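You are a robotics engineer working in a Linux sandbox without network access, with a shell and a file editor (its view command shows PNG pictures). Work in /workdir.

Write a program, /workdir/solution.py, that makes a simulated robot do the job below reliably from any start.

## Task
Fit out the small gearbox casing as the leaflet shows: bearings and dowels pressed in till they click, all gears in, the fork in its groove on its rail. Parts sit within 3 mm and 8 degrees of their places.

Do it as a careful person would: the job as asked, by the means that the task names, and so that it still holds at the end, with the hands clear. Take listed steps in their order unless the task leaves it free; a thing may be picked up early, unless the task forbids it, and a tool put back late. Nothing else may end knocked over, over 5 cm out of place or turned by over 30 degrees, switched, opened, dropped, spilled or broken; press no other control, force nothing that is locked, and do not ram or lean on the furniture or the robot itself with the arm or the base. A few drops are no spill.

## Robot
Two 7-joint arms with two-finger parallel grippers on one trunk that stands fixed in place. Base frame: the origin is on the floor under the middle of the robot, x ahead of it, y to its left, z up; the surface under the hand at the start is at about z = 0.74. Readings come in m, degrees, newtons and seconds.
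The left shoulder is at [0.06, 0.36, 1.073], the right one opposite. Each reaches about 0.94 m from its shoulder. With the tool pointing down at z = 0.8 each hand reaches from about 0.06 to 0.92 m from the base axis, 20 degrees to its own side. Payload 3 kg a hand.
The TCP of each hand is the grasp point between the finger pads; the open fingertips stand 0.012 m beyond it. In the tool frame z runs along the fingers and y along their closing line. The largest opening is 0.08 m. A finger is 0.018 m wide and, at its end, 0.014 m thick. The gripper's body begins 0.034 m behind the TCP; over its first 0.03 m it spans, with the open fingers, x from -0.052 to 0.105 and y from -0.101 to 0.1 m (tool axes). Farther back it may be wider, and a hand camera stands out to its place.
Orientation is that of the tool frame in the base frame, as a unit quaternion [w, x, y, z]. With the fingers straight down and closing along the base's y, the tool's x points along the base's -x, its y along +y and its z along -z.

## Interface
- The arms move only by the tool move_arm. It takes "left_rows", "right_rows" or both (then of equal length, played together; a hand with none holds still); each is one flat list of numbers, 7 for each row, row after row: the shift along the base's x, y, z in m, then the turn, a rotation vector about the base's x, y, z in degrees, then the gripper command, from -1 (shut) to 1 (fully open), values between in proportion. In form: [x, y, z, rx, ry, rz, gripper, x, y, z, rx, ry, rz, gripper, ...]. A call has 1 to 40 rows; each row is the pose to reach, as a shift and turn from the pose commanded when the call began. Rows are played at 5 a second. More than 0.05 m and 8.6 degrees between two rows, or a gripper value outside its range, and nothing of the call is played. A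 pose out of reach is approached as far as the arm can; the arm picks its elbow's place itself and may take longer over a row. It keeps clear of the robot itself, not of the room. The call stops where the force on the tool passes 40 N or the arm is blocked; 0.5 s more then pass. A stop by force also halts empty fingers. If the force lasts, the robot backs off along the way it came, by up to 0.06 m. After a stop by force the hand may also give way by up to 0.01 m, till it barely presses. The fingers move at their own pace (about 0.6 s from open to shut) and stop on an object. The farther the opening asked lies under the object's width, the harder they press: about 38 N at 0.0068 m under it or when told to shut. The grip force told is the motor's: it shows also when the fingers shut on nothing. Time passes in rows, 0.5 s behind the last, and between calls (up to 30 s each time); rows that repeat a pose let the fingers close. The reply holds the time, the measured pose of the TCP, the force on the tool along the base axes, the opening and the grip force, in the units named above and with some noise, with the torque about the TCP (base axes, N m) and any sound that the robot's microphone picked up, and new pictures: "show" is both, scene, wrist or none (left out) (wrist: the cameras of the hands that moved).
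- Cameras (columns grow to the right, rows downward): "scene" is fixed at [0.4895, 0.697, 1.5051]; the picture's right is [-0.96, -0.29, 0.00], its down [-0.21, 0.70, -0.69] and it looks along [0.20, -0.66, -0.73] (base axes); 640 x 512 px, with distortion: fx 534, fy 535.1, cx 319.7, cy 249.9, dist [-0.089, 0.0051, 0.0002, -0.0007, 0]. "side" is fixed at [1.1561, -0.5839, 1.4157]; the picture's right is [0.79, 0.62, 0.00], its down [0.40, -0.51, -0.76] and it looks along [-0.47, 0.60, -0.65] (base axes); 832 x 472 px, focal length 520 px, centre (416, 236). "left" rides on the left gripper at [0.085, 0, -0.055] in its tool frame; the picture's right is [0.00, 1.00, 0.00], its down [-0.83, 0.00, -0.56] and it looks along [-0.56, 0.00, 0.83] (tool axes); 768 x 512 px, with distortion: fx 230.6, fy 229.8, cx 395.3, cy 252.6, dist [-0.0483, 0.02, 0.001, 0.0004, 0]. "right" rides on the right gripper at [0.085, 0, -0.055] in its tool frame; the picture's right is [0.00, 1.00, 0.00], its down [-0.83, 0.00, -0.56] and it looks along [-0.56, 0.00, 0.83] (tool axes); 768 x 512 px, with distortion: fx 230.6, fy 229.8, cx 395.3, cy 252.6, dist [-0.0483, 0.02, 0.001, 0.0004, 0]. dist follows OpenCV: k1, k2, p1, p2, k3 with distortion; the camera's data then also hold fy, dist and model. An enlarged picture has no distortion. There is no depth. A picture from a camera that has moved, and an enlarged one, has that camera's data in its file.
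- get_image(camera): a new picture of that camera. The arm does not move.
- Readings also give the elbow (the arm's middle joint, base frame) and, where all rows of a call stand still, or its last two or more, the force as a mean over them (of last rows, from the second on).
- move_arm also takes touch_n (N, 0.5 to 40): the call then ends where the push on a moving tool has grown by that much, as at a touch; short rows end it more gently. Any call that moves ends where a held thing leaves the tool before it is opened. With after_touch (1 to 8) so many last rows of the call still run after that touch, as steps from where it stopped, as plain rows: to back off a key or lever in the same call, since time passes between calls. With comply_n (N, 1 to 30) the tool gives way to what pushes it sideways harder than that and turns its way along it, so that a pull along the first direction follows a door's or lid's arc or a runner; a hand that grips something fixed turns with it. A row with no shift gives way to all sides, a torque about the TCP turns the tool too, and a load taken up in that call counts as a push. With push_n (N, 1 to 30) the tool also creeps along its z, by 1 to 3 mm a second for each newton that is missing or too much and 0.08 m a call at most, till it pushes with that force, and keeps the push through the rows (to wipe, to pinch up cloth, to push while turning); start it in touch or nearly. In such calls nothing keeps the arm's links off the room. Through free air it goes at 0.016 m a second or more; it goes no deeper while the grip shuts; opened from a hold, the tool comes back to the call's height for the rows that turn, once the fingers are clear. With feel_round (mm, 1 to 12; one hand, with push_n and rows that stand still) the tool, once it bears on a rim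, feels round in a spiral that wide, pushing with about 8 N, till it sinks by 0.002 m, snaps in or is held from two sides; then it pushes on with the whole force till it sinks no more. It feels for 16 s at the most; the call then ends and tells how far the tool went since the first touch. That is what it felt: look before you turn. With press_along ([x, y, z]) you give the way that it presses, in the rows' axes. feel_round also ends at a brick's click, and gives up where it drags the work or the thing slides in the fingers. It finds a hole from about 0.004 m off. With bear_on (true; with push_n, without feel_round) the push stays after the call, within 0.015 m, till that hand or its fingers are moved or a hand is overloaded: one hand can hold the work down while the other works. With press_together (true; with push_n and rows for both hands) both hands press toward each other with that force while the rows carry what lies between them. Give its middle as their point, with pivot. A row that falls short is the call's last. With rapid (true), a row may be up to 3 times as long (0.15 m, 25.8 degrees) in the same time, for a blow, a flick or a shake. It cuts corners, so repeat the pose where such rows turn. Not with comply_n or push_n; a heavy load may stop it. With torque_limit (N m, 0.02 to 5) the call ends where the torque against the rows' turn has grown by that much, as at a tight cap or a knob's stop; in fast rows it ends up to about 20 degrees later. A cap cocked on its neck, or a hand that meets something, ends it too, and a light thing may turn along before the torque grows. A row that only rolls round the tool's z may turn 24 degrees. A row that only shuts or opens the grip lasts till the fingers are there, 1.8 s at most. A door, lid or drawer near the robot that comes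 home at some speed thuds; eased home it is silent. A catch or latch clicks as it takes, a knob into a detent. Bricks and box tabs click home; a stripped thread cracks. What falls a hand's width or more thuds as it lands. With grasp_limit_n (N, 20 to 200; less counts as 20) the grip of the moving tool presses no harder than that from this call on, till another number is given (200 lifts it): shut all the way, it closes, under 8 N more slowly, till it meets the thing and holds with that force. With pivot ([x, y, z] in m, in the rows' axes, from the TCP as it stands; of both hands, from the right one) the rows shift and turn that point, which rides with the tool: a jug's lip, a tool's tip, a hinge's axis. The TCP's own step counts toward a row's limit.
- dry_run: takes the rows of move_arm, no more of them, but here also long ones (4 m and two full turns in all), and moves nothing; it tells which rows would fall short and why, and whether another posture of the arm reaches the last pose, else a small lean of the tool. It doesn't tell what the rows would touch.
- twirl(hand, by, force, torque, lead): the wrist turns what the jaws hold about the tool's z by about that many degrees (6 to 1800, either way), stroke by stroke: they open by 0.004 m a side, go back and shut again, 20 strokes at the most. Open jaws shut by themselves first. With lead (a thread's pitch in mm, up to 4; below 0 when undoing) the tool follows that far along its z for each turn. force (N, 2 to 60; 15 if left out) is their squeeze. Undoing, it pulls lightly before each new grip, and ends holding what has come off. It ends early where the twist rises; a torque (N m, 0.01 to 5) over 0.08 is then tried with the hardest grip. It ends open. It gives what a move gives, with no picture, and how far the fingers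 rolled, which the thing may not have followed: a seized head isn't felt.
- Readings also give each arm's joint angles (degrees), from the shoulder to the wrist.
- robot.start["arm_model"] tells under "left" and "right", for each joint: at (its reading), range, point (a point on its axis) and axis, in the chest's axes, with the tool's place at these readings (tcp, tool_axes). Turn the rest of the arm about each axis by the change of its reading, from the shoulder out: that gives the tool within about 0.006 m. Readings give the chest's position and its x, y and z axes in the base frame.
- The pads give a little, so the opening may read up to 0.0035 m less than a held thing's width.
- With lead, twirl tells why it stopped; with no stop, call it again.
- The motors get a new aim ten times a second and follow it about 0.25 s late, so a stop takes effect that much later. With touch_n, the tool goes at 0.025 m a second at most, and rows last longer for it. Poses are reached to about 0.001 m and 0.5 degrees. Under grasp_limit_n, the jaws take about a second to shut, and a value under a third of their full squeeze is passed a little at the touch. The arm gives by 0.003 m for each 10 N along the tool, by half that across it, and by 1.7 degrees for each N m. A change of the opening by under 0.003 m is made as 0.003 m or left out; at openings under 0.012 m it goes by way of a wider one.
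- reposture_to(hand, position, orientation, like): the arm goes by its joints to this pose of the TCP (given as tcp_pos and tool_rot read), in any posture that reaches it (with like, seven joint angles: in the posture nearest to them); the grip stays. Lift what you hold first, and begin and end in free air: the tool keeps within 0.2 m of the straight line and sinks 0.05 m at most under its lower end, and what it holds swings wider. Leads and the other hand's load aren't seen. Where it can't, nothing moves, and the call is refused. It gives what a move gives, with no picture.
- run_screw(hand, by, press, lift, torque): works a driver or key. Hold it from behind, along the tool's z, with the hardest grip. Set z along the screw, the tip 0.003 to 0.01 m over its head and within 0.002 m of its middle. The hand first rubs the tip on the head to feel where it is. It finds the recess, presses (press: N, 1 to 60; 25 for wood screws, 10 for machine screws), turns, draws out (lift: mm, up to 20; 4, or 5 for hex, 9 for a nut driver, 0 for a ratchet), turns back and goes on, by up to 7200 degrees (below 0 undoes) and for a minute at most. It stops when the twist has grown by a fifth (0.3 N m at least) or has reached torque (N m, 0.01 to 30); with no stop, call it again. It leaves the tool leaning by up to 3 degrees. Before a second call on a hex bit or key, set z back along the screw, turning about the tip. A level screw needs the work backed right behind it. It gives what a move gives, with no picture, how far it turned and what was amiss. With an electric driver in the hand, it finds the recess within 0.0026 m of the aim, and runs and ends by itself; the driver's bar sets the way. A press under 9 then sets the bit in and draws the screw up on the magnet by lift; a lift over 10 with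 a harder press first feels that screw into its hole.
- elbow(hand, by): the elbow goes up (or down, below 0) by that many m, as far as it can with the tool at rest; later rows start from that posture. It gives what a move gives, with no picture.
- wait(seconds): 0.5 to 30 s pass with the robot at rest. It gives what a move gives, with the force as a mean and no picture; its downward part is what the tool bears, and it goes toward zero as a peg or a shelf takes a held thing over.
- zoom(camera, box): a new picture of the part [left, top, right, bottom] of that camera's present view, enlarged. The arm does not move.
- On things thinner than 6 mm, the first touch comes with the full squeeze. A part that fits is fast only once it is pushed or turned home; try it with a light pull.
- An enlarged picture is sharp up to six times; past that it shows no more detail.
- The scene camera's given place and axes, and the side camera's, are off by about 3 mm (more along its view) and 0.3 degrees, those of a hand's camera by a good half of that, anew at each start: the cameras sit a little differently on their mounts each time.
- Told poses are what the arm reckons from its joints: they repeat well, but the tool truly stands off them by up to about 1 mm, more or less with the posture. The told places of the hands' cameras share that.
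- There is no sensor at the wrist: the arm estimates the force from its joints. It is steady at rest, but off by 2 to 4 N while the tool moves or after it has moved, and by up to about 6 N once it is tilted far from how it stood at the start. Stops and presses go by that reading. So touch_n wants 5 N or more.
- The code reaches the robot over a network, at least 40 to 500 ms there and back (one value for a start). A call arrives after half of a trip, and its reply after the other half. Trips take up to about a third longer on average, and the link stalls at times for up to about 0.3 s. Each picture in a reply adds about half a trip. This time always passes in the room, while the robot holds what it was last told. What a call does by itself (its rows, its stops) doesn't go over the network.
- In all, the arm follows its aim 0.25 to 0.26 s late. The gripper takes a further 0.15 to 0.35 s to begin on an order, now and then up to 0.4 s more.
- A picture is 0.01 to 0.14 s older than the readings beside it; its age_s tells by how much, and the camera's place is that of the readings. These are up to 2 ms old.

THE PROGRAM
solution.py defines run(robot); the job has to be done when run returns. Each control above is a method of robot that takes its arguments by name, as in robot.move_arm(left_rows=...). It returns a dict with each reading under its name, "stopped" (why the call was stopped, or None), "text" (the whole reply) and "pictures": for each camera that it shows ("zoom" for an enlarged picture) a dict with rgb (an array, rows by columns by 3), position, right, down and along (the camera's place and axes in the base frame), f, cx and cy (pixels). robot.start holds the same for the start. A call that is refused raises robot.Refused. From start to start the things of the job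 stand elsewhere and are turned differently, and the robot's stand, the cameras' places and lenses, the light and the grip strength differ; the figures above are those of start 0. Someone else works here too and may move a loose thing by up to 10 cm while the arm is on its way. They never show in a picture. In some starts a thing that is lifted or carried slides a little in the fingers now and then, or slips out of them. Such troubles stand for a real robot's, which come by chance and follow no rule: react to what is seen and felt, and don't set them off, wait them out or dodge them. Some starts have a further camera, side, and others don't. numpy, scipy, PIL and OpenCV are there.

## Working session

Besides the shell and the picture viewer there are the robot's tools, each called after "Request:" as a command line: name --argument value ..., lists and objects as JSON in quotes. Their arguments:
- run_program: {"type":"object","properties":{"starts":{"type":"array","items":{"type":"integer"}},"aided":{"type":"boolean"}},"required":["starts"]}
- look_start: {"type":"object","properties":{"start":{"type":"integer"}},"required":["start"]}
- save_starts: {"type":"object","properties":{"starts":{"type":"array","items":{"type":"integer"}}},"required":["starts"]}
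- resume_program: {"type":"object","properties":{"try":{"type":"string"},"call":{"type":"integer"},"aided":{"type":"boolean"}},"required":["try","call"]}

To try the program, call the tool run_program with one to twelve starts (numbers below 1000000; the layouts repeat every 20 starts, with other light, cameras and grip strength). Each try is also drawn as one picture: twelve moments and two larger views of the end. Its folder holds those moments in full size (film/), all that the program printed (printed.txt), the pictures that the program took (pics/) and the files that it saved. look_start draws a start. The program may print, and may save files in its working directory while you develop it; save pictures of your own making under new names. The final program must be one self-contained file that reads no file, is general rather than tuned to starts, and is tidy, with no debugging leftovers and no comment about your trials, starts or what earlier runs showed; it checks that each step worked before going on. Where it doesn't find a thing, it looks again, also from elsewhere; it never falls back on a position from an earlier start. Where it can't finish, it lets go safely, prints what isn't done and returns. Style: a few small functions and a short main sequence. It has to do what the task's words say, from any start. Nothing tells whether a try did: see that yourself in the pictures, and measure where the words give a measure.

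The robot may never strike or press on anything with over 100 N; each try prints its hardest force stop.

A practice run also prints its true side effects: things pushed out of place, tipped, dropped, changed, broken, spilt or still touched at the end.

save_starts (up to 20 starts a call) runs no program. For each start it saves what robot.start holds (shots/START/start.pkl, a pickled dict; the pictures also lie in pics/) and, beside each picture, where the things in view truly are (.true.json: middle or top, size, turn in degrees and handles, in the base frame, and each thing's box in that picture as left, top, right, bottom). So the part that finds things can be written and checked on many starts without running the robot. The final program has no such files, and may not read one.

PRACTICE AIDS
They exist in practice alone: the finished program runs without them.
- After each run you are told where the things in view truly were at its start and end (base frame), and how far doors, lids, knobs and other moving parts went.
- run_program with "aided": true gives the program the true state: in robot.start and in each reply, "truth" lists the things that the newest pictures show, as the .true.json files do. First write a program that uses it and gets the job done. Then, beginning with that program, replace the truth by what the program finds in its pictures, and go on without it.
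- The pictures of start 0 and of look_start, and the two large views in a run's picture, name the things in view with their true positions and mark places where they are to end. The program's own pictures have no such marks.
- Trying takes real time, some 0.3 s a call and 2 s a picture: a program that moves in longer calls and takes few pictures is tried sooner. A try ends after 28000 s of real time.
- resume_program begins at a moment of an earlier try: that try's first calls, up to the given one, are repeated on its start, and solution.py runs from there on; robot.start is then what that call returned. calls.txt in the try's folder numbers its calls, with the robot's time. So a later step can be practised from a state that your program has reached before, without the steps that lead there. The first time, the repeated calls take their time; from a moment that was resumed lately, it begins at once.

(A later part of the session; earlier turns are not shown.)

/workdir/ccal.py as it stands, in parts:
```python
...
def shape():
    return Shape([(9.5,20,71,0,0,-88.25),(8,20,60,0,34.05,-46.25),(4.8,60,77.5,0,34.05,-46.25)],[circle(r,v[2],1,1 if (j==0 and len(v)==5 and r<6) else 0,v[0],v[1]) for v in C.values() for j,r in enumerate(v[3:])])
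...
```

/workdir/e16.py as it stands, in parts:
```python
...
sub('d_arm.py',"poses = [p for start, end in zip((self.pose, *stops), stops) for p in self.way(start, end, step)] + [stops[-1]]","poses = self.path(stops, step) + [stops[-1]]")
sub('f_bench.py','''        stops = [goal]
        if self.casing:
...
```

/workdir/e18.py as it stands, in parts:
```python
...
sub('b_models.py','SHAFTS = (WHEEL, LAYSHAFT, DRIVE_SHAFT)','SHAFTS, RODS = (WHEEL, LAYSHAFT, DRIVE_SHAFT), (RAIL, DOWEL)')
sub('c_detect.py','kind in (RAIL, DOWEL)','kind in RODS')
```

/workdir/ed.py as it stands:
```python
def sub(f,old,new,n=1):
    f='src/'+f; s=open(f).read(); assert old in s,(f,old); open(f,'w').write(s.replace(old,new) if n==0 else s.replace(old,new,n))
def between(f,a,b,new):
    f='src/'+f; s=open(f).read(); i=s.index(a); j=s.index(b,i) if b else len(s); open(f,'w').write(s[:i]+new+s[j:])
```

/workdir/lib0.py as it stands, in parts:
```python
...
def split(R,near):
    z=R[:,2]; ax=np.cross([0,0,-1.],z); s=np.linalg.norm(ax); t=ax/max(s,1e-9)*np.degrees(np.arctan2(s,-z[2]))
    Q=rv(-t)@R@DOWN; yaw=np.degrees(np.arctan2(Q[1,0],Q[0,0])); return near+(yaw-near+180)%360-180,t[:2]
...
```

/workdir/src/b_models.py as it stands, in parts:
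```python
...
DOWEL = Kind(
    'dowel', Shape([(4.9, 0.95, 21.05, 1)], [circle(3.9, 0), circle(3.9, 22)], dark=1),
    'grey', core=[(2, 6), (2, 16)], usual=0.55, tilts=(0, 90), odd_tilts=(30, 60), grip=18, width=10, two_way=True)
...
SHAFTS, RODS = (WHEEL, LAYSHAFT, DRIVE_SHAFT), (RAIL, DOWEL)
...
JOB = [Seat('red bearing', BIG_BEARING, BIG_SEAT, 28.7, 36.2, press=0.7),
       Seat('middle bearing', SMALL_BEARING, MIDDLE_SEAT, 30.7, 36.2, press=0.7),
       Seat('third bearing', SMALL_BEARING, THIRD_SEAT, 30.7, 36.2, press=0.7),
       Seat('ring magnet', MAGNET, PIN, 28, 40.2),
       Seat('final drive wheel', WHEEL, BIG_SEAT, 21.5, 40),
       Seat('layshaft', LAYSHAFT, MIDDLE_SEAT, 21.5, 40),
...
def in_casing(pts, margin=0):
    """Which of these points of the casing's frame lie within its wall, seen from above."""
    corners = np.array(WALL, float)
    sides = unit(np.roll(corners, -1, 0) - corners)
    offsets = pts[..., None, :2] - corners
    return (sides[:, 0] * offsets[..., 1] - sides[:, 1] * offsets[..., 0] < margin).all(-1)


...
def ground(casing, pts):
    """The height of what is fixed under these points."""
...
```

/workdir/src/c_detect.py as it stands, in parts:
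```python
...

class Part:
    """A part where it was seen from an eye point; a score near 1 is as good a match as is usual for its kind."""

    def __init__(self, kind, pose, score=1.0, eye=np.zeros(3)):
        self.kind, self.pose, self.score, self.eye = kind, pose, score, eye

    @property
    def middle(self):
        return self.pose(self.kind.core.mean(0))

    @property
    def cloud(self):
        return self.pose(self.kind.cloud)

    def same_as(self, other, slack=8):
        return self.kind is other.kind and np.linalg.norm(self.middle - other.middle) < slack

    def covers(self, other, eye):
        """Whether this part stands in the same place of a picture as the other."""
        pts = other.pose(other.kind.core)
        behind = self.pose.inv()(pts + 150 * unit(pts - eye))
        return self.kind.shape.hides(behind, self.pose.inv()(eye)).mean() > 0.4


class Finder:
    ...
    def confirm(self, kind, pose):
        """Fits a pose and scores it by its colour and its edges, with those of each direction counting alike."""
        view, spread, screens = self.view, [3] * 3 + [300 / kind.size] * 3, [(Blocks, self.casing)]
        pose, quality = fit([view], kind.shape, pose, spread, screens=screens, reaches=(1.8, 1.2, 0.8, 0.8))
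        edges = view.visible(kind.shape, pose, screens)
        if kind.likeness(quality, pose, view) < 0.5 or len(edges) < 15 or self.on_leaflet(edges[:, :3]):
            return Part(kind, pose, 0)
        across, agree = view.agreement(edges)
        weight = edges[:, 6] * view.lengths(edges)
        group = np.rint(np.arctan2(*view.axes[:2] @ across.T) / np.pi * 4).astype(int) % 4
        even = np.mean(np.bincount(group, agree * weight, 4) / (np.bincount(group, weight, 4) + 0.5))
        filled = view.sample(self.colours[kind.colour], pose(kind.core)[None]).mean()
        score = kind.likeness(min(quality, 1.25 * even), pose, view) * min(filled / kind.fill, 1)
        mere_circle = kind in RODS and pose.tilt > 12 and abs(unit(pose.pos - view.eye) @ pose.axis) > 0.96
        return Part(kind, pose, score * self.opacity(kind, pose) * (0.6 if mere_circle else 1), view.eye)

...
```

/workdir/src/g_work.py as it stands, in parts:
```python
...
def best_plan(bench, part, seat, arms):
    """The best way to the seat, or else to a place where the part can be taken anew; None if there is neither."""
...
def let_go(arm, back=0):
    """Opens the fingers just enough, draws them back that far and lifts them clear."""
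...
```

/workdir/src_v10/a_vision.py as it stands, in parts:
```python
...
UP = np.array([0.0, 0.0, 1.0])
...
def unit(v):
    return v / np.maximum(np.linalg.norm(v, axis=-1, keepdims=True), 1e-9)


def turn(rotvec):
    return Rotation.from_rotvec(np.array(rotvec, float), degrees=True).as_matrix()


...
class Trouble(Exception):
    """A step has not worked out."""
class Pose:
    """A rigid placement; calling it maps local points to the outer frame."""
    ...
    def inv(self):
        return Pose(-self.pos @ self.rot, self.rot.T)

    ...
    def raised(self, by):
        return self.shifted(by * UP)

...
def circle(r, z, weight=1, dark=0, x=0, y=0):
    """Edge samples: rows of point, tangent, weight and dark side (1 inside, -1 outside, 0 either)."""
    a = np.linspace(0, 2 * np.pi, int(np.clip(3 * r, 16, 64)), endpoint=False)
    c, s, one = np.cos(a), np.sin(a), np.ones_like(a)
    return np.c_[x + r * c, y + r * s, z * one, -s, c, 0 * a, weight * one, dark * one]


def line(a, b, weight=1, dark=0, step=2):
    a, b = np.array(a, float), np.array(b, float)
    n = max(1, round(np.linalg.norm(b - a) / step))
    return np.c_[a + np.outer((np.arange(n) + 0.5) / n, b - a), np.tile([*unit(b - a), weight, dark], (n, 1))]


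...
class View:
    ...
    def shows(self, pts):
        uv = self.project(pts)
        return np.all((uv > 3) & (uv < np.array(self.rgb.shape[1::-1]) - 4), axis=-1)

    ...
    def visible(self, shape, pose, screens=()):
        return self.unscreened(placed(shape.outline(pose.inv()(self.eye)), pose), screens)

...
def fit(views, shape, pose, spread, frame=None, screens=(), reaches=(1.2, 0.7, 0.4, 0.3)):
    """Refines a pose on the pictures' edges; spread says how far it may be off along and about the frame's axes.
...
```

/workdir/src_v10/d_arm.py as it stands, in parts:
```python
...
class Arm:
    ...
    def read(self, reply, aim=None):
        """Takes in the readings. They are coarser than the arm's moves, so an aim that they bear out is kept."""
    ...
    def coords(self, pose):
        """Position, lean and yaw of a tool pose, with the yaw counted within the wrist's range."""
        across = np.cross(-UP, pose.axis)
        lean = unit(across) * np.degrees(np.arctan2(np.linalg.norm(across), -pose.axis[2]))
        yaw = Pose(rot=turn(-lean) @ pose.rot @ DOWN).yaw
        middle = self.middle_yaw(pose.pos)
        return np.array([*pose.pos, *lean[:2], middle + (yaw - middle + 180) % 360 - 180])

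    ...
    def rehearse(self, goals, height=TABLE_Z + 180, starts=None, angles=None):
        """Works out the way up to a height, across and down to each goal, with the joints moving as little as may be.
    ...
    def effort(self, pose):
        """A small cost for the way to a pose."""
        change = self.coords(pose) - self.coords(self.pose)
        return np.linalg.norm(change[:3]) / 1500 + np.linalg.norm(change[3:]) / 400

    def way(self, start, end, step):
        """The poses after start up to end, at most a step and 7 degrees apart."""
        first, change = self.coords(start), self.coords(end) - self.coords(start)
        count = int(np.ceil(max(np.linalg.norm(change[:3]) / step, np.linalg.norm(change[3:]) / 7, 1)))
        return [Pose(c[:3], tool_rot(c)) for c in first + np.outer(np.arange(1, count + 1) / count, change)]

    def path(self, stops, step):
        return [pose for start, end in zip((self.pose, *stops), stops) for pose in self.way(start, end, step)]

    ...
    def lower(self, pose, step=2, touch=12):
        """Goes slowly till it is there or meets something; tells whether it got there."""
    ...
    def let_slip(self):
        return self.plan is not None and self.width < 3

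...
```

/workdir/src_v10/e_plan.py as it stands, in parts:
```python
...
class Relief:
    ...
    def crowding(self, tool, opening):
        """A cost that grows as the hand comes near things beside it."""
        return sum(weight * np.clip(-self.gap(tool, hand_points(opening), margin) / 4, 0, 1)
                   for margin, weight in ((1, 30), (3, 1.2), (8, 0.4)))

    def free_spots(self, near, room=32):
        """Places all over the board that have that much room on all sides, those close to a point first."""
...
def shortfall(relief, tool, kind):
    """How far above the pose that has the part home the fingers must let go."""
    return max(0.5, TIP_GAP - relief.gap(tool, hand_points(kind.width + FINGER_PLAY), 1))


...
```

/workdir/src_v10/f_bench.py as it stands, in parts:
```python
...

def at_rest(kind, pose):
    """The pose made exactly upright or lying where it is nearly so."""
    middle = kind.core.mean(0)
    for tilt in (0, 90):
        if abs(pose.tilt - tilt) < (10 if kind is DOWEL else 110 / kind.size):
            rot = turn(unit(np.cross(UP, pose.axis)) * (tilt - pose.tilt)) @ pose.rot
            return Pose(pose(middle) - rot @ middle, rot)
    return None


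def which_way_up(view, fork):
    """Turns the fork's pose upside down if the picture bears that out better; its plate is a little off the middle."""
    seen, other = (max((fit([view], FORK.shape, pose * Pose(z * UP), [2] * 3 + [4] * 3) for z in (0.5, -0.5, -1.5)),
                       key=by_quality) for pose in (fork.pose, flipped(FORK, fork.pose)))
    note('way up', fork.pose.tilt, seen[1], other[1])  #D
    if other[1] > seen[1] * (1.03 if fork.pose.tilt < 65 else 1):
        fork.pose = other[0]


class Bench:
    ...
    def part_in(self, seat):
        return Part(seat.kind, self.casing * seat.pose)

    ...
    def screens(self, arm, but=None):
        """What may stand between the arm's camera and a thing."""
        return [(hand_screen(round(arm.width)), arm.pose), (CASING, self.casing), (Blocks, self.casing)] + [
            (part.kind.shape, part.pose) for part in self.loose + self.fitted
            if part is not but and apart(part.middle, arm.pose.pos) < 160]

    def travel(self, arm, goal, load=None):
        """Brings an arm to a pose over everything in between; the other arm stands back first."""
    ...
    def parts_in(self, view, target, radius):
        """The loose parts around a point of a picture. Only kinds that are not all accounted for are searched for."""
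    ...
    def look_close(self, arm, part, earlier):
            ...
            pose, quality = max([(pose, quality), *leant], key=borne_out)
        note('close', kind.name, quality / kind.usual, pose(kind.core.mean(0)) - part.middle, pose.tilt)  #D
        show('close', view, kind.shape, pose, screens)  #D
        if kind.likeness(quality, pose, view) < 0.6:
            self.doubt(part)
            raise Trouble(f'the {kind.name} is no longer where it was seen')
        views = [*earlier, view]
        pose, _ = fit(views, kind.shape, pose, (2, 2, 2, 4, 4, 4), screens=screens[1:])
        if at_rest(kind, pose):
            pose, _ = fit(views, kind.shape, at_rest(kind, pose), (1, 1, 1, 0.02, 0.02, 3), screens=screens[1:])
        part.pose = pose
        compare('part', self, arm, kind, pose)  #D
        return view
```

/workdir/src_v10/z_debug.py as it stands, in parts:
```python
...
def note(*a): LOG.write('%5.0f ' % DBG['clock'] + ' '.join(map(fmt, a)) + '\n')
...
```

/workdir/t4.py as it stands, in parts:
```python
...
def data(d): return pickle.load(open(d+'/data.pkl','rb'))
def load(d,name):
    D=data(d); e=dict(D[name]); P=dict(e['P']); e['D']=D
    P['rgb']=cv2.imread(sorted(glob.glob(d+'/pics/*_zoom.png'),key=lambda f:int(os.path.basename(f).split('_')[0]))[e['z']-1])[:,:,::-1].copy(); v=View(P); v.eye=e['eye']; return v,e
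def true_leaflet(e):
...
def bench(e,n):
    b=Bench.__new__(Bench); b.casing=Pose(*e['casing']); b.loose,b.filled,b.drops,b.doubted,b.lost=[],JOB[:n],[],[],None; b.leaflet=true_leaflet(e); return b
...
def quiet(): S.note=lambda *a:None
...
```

```bash
cd /workdir; export OMP_NUM_THREADS=1 OPENBLAS_NUM_THREADS=1; python - <<'E'
s=open('t4.py').read()
s=s.replace("""    P['rgb']=cv2.imread(sorted(glob.glob(d+'/pics/*_zoom.png'),key=lambda f:int(os.path.basename(f).split('_')[0]))[e['z']-1])""","""    F=sorted(glob.glob(d+'/pics/*_zoom.png'),key=lambda f:int(os.path.basename(f).split('_')[0])); import json
    f=min(F[e['z']-1:e['z']+1],key=lambda f:np.abs(np.subtract(json.load(open(f[:-3]+'json'))['position'],P['position'])).sum()+abs(json.load(open(f[:-3]+'json'))['f']-P['f']))
    P['rgb']=cv2.imread(f)""")
open('t4.py','w').write(s)
E
cat > e20.py <<'E'
from ed import *
between('f_bench.py','def at_rest','def which_way_up','')
sub('c_detect.py','class Part:','''def at_rest(kind, pose, casing):
    """The pose made exactly upright or lying where it is nearly so, or where a dowel has nothing to lean on."""
    middle, slack = kind.core.mean(0), 10 if kind is DOWEL else 110 / kind.size
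    flat_ground = np.ptp(ground(casing, pose(middle) + circle(16, 0)[:, :3])) == 0
    alone = kind is DOWEL and flat_ground and not in_casing(casing.inv()(pose(middle)), 35)
    for tilt, more in ((0, 15), (180, 15), (90, 55)):
        if abs(pose.tilt - tilt) < slack + alone * more:
            rot = turn(unit(np.cross(UP, pose.axis)) * (tilt - pose.tilt)) @ pose.rot
            return Pose(pose(middle) - rot @ middle, rot)
    return None


class Part:''')
sub('f_bench.py','''        if at_rest(kind, pose):
            pose, _ = fit(views, kind.shape, at_rest(kind, pose), (1, 1, 1, 0.02, 0.02, 3), screens=screens[1:])
''','''        if rest := at_rest(kind, pose, self.casing):
            pose, _ = fit(views, kind.shape, rest, (1, 1, 1, 0.02, 0.02, 3), screens=screens[1:])
''')
sub('c_detect.py','''        edges = view.visible(kind.shape, pose, screens)
        if kind.likeness''','''        if kind is DOWEL and (rest := at_rest(kind, pose, self.casing)):
            pose, quality = fit([view], kind.shape, rest, (3, 3, 3, 1, 1, 10), None, screens, (1.8, 1.2, 0.8, 0.8))
        edges = view.visible(kind.shape, pose, screens)
        if kind.likeness''')
E
cat > t23.py <<'E'
from t10 import *
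quiet()
for d in ('runs/034_start187','runs/035_start187'):
  for name,e in data(d).items():
    if 'seen' not in name: continue
    T=[t for t in e['truth'] if t['name']=='locating dowel' and t['centre'][2]<0.77]
    if not T: continue
    v,e=load(d,name); c=np.array(T[0]['centre'])*1000
    if not v.shows(c): continue
    b=bench(e,11); b.lost=DOWEL; b.drops=[b.part_in(JOB[11])]
    P=[p for p in b.parts_in(v,c,40) if p.kind is DOWEL]
    print(d[5:8],name,'%3.0f'%np.linalg.norm(v.eye-c),'; '.join('%.2f t%.0f %s h%.0f/%.0f'%(p.score,p.pose.tilt,(p.middle-c).round(1),p.pose.heading%180,T[0]['yaw']%180) for p in P),flush=True)
E
python build.py; python t23.py > o1.txt; python e20.py; python build.py; python t23.py > o2.txt; paste o1.txt <(cut -c18- o2.txt) | cut -c1-170
```

```text
2047 lines
2051 lines
034 d003_seen 398 	 
034 d005_seen 311 0.66 t91 [-0.   0.8 -0.5] h145/56	 0.68 t90 [-0.   0.8 -0.5] h145/56
034 d007_seen 307 0.80 t29 [-2.4  1.3  5.9] h165/56	 0.80 t29 [-2.4  1.3  5.9] h165/56
034 d009_seen 385 	 
034 d013_seen 328 0.85 t91 [ 0.4  2.  -1. ] h143/56	 0.85 t90 [ 0.5  1.5 -0.4] h143/56
034 d015_seen 191 	 
034 d018_seen 190 	 
034 d021_seen 190 1.05 t92 [ 0.9  0.4 -3.4] h154/64	 1.07 t90 [ 0.9  0.4 -3.8] h154/64
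034 d024_seen 192 1.07 t91 [ 0.7  0.6 -3.3] h154/64; 0.72 t2 [-16.9  16.4  47.5] h150/64	 1.07 t90 [ 0.6  0.6 -3.2] h154/64; 0.68 t0 [-17.   16.6  47.1] h163/64
034 d027_seen 189 1.05 t90 [ 0.7  0.2 -2.3] h155/64	 1.06 t90 [ 0.6  0.1 -2.2] h154/64
034 d029_seen 189 1.06 t91 [ 0.7  0.1 -2.6] h154/64	 1.06 t90 [ 0.6  0.  -2.3] h154/64
034 d031_seen 260 0.84 t77 [2.  1.3 2.8] h153/64	 0.86 t90 [ 0.9 -0.  -2.2] h154/64
034 d033_seen 191 0.95 t101 [ 0.4  0.1 -0.8] h153/64	 1.06 t90 [ 0.8  0.1 -2.3] h155/64
034 d035_seen 340 	 
034 d040_seen 251 0.75 t2 [ 7.5 -3.6  3.7] h107/64	 0.76 t0 [ 7.6 -3.5  3.8] h88/64
034 d042_seen 191 0.95 t91 [ 0.6  0.  -1.7] h155/64	 1.02 t90 [ 0.5 -0.1 -1.6] h154/64
034 d044_seen 283 	 
034 d049_seen 352 1.10 t88 [ 0.7 -0.6 -0.5] h156/64	 1.10 t90 [ 0.9 -0.2 -1. ] h154/64
034 d051_seen 270 0.88 t99 [ 1.1 -0.  -0.9] h152/64	 0.88 t90 [ 1.3  0.4 -1.9] h153/64
034 d052_seen 190 0.95 t91 [ 0.9  0.  -1.7] h155/64	 0.98 t90 [ 0.8  0.7 -3.5] h155/64
034 d058_seen 280 0.98 t94 [ 0.7  0.9 -1.1] h153/64	 0.98 t90 [ 0.2  1.6 -2.8] h154/64
034 d060_seen 260 0.85 t80 [1.8 1.2 2.2] h152/64	 0.86 t90 [ 1.   0.2 -1.3] h153/64
034 d062_seen 341 	 
034 d067_seen 252 	 
034 d068_seen 217 0.78 t100 [ 0.3  0.8 -0.3] h158/64	 0.84 t90 [ 0.4 -0.1 -1.8] h155/64
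034 d070_seen 284 	 
034 d075_seen 352 1.10 t87 [ 0.8  0.  -0.7] h156/64	 1.10 t90 [ 1.   0.5 -1.2] h154/64
034 d077_seen 270 0.92 t48 [-1.2 -1.6  5.2] h133/64	 0.85 t90 [ 0.3 -0.3  0.6] h153/64
034 d079_seen 246 0.86 t88 [ 1.1  0.4 -0.6] h153/64	 0.87 t90 [1.5 1.1 1.5] h154/64
034 d086_seen 279 0.98 t95 [ 0.8  0.9 -1.1] h153/64	 0.99 t90 [ 0.3  1.7 -2.8] h154/64
034 d088_seen 261 0.89 t60 [2.1 1.3 2.7] h143/64	 0.84 t90 [ 1.2  0.3 -1.1] h153/64
034 d090_seen 197 0.94 t99 [ 0.5 -0.1 -0.7] h154/64	 1.03 t90 [ 1.  -0.1 -3. ] h154/64
034 d092_seen 341 	 
034 d097_seen 250 	 
034 d099_seen 285 	 
034 d104_seen 351 1.07 t89 [ 0.7 -0.6 -0.3] h155/64	 1.08 t90 [ 0.9 -0.2 -0.7] h154/64
034 d106_seen 271 0.88 t47 [-1.2 -1.9  5.1] h132/64	 0.86 t90 [ 0.6 -0.3 -0.1] h153/64
034 d112_seen 279 0.95 t92 [ 0.9  0.9 -1.3] h153/64	 0.98 t90 [ 0.5  1.5 -2.6] h153/64
034 d114_seen 261 0.90 t57 [2.3 1.4 3.1] h142/64	 0.86 t90 [ 1.4  0.3 -1. ] h153/64
034 d116_seen 341 	 
034 d121_seen 251 	 
034 d123_seen 285 	 
034 d128_seen 352 1.09 t88 [ 0.6 -0.4 -0.6] h157/64	 1.08 t90 [ 0.8 -0.3 -0.8] h155/64
034 d130_seen 270 0.90 t100 [ 1.2  0.1 -1.1] h149/64	 0.84 t90 [ 0.8 -0.  -0.5] h153/64
034 d133_seen 275 0.94 t32 [-1.3  1.4  4.8] h165/64	 0.99 t90 [ 1.5 -1.2 -4.1] h154/64
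034 d135_seen 195 0.93 t100 [ 0.2  0.1 -1.1] h153/64	 1.03 t90 [ 0.4 -0.  -1.9] h155/64
034 d137_seen 253 0.96 t91 [ 1.3 -0.4 -0.8] h154/64	 0.96 t90 [ 1.2 -0.4 -1.1] h154/64
034 d139_seen 194 1.01 t91 [ 0.7 -0.1 -2.2] h154/64	 1.05 t90 [ 0.8 -0.1 -2.6] h154/64
034 d142_seen 293 0.92 t100 [0.8 1.3 0. ] h161/64	 0.90 t90 [ 0.6  0.4 -1.7] h155/64
034 d144_seen 188 1.03 t90 [ 0.6  0.1 -1.6] h154/64	 1.07 t90 [ 0.7 -0.  -2.1] h154/64
034 d150_seen 279 0.97 t92 [ 0.8  1.2 -1.3] h153/64	 1.00 t90 [ 0.5  1.7 -2.5] h153/64
034 d152_seen 261 0.84 t84 [ 1.4  0.6 -0.3] h152/64	 0.87 t90 [ 1.1  0.2 -1.6] h153/64
034 d154_seen 188 1.05 t89 [ 0.7 -0.1 -2. ] h154/64	 1.05 t90 [ 0.8 -0.1 -2.5] h154/64
034 d156_seen 340 	 
034 d161_seen 251 	 
034 d163_seen 188 1.02 t90 [ 0.8  0.1 -1.9] h155/64	 1.04 t90 [ 0.9  0.1 -2.3] h154/64
034 d165_seen 284 	 
034 d170_seen 352 1.10 t88 [ 0.9 -0.3 -0.6] h156/64	 1.09 t90 [ 1.2  0.2 -1.3] h154/64
034 d172_seen 270 0.87 t98 [ 1.  -0.1 -0.8] h151/64	 0.90 t90 [ 1.1  0.1 -1.4] h154/64
034 d178_seen 279 1.01 t92 [ 0.6  1.3 -1.7] h153/64	 1.04 t90 [ 0.2  2.  -3.3] h154/64
034 d180_seen 261 0.89 t87 [ 1.3  0.6 -0.6] h152/64	 0.86 t90 [ 1.2  0.4 -1. ] h153/64
034 d182_seen 341 	 
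034 d187_seen 251 	 
034 d190_seen 285 	 
034 d195_seen 352 1.07 t88 [ 0.6 -1.1  0.2] h156/64	 1.07 t90 [ 0.9 -0.6 -0.4] h155/64
034 d197_seen 271 0.85 t100 [ 0.9 -0.2 -0.5] h151/64	 0.85 t90 [ 0.9  0.  -1.1] h154/64
034 d203_seen 279 0.97 t91 [ 1.   0.8 -1.5] h153/64	 0.98 t90 [ 0.7  1.3 -2.5] h153/64
034 d205_seen 261 0.85 t80 [2.  1.4 2.4] h151/64	 0.86 t90 [ 1.4  0.5 -0.7] h153/64
034 d206_seen 196 0.99 t89 [ 0.8 -0.2 -1.9] h154/64	 1.01 t90 [ 1.1 -0.8 -3. ] h154/64
035 d003_seen 398 	 
035 d005_seen 312 	 0.67 t90 [ 0.1  0.9 -0.7] h145/56
035 d007_seen 306 0.77 t28 [-2.3  1.1  6. ] h164/56	 0.77 t28 [-2.3  1.1  6. ] h164/56
035 d009_seen 385 0.69 t31 [ -6.3 -12.7   6.6] h127/56	 0.69 t31 [ -6.3 -12.7   6.6] h127/56
035 d013_seen 328 0.73 t30 [ 7.5 -8.   5.3] h71/56	 0.73 t30 [ 7.5 -8.   5.3] h71/56
035 d015_seen 251 	 
035 d017_seen 301 	 
035 d022_seen 190 	 
035 d025_seen 189 1.03 t92 [ 0.4 -0.  -3.3] h154/64	 1.05 t90 [ 0.4  0.1 -3.9] h154/64
035 d028_seen 193 1.01 t90 [ 0.4  0.8 -2.6] h154/64	 1.02 t90 [ 0.6  0.8 -3.2] h154/64
035 d031_seen 189 0.95 t84 [-0.2  0.2 -1.3] h5/95	 1.06 t90 [ 0.2  0.2 -2.3] h5/95
035 d034_seen 264 0.95 t39 [-2.2  0.3  4.3] h170/83	 0.92 t90 [-0.1  0.3 -3.2] h173/83
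035 d036_seen 194 1.06 t90 [-0.1  0.6 -2.3] h173/83	 1.05 t90 [ 0.1  0.6 -2.8] h173/83
035 d039_seen 192 1.05 t89 [ 0.2  0.8 -2. ] h171/81	 1.05 t90 [ 0.3  0.8 -2.5] h171/81
035 d042_seen 262 0.98 t55 [ 0.5 -0.8  2.8] h2/81	 0.71 t90 [ 0.5  0.6 -2.3] h171/81
035 d044_seen 193 0.95 t42 [-1.4  0.5  3.9] h167/81	 1.03 t90 [ 0.3  0.6 -2.3] h171/81
```

```bash
cd /workdir; cat > e21.py <<'E'
from ed import *
between('g_work.py','def lay_down','def top_grips','''def easy_to_take(bench, part):
    plan = best_plan(bench, part, next(seat for seat in JOB if seat not in bench.filled), bench.arms)
    return plan is not None and plan.cost < 4


def lay_down(bench, arm, swing=0, gives=(0,)):
    """Lays the part that an arm holds on the board where it has room, swung about the closing line.

    The hand may swing less by one of the gives; the part then turns that far in the fingers as it lands.
    """
    kind, hold, relief, options = arm.plan.kind, arm.plan.hold, bench.relief(), []
    for spot, yaw, give in itertools.product(relief.free_spots(arm.pose.pos, 44), range(0, 360, 30), gives):
        swung = turn(yaw * UP) @ arm.pose.rot @ turn((0, swing, 0))
        skin = kind.shape.skin @ (swung @ hold.rot).T
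        laid = Pose(spot - (*(skin.min(0) + skin.max(0))[:2] / 2, skin[:, 2].min()), swung @ hold.rot)
        tool = Pose(laid(hold.inv().pos), swung @ turn((0, -np.sign(swing) * give, 0)))
        short = shortfall(relief, tool, kind)
        tool = tool.raised(short)
        cost = short / 3 + give / 12 + relief.crowding(tool, kind.width + 8) + arm.effort(tool)
        options.append((cost, tool, Part(kind, laid), give))
    costs, tools, *_ = zip(*options)
    best = [options[i] for i in np.argsort(costs + arm.rehearse(tools)[0])[:12]]
    _, tool, part, give = next((way for way in best if kind in RODS and easy_to_take(bench, way[2])), best[0])
    note('lay', len(tools), arm.coords(tool), give, part.middle)  #D
    bench.travel(arm, tool.raised(10 + give), hold(kind.shape.skin))
    arm.lower(tool)
    if arm.let_slip():
        raise Trouble(f'the {kind.name} has slipped')
    let_go(arm, back=25)
    bench.loose.append(part)


''')
E
python e21.py; python build.py
```

```text
2055 lines
```

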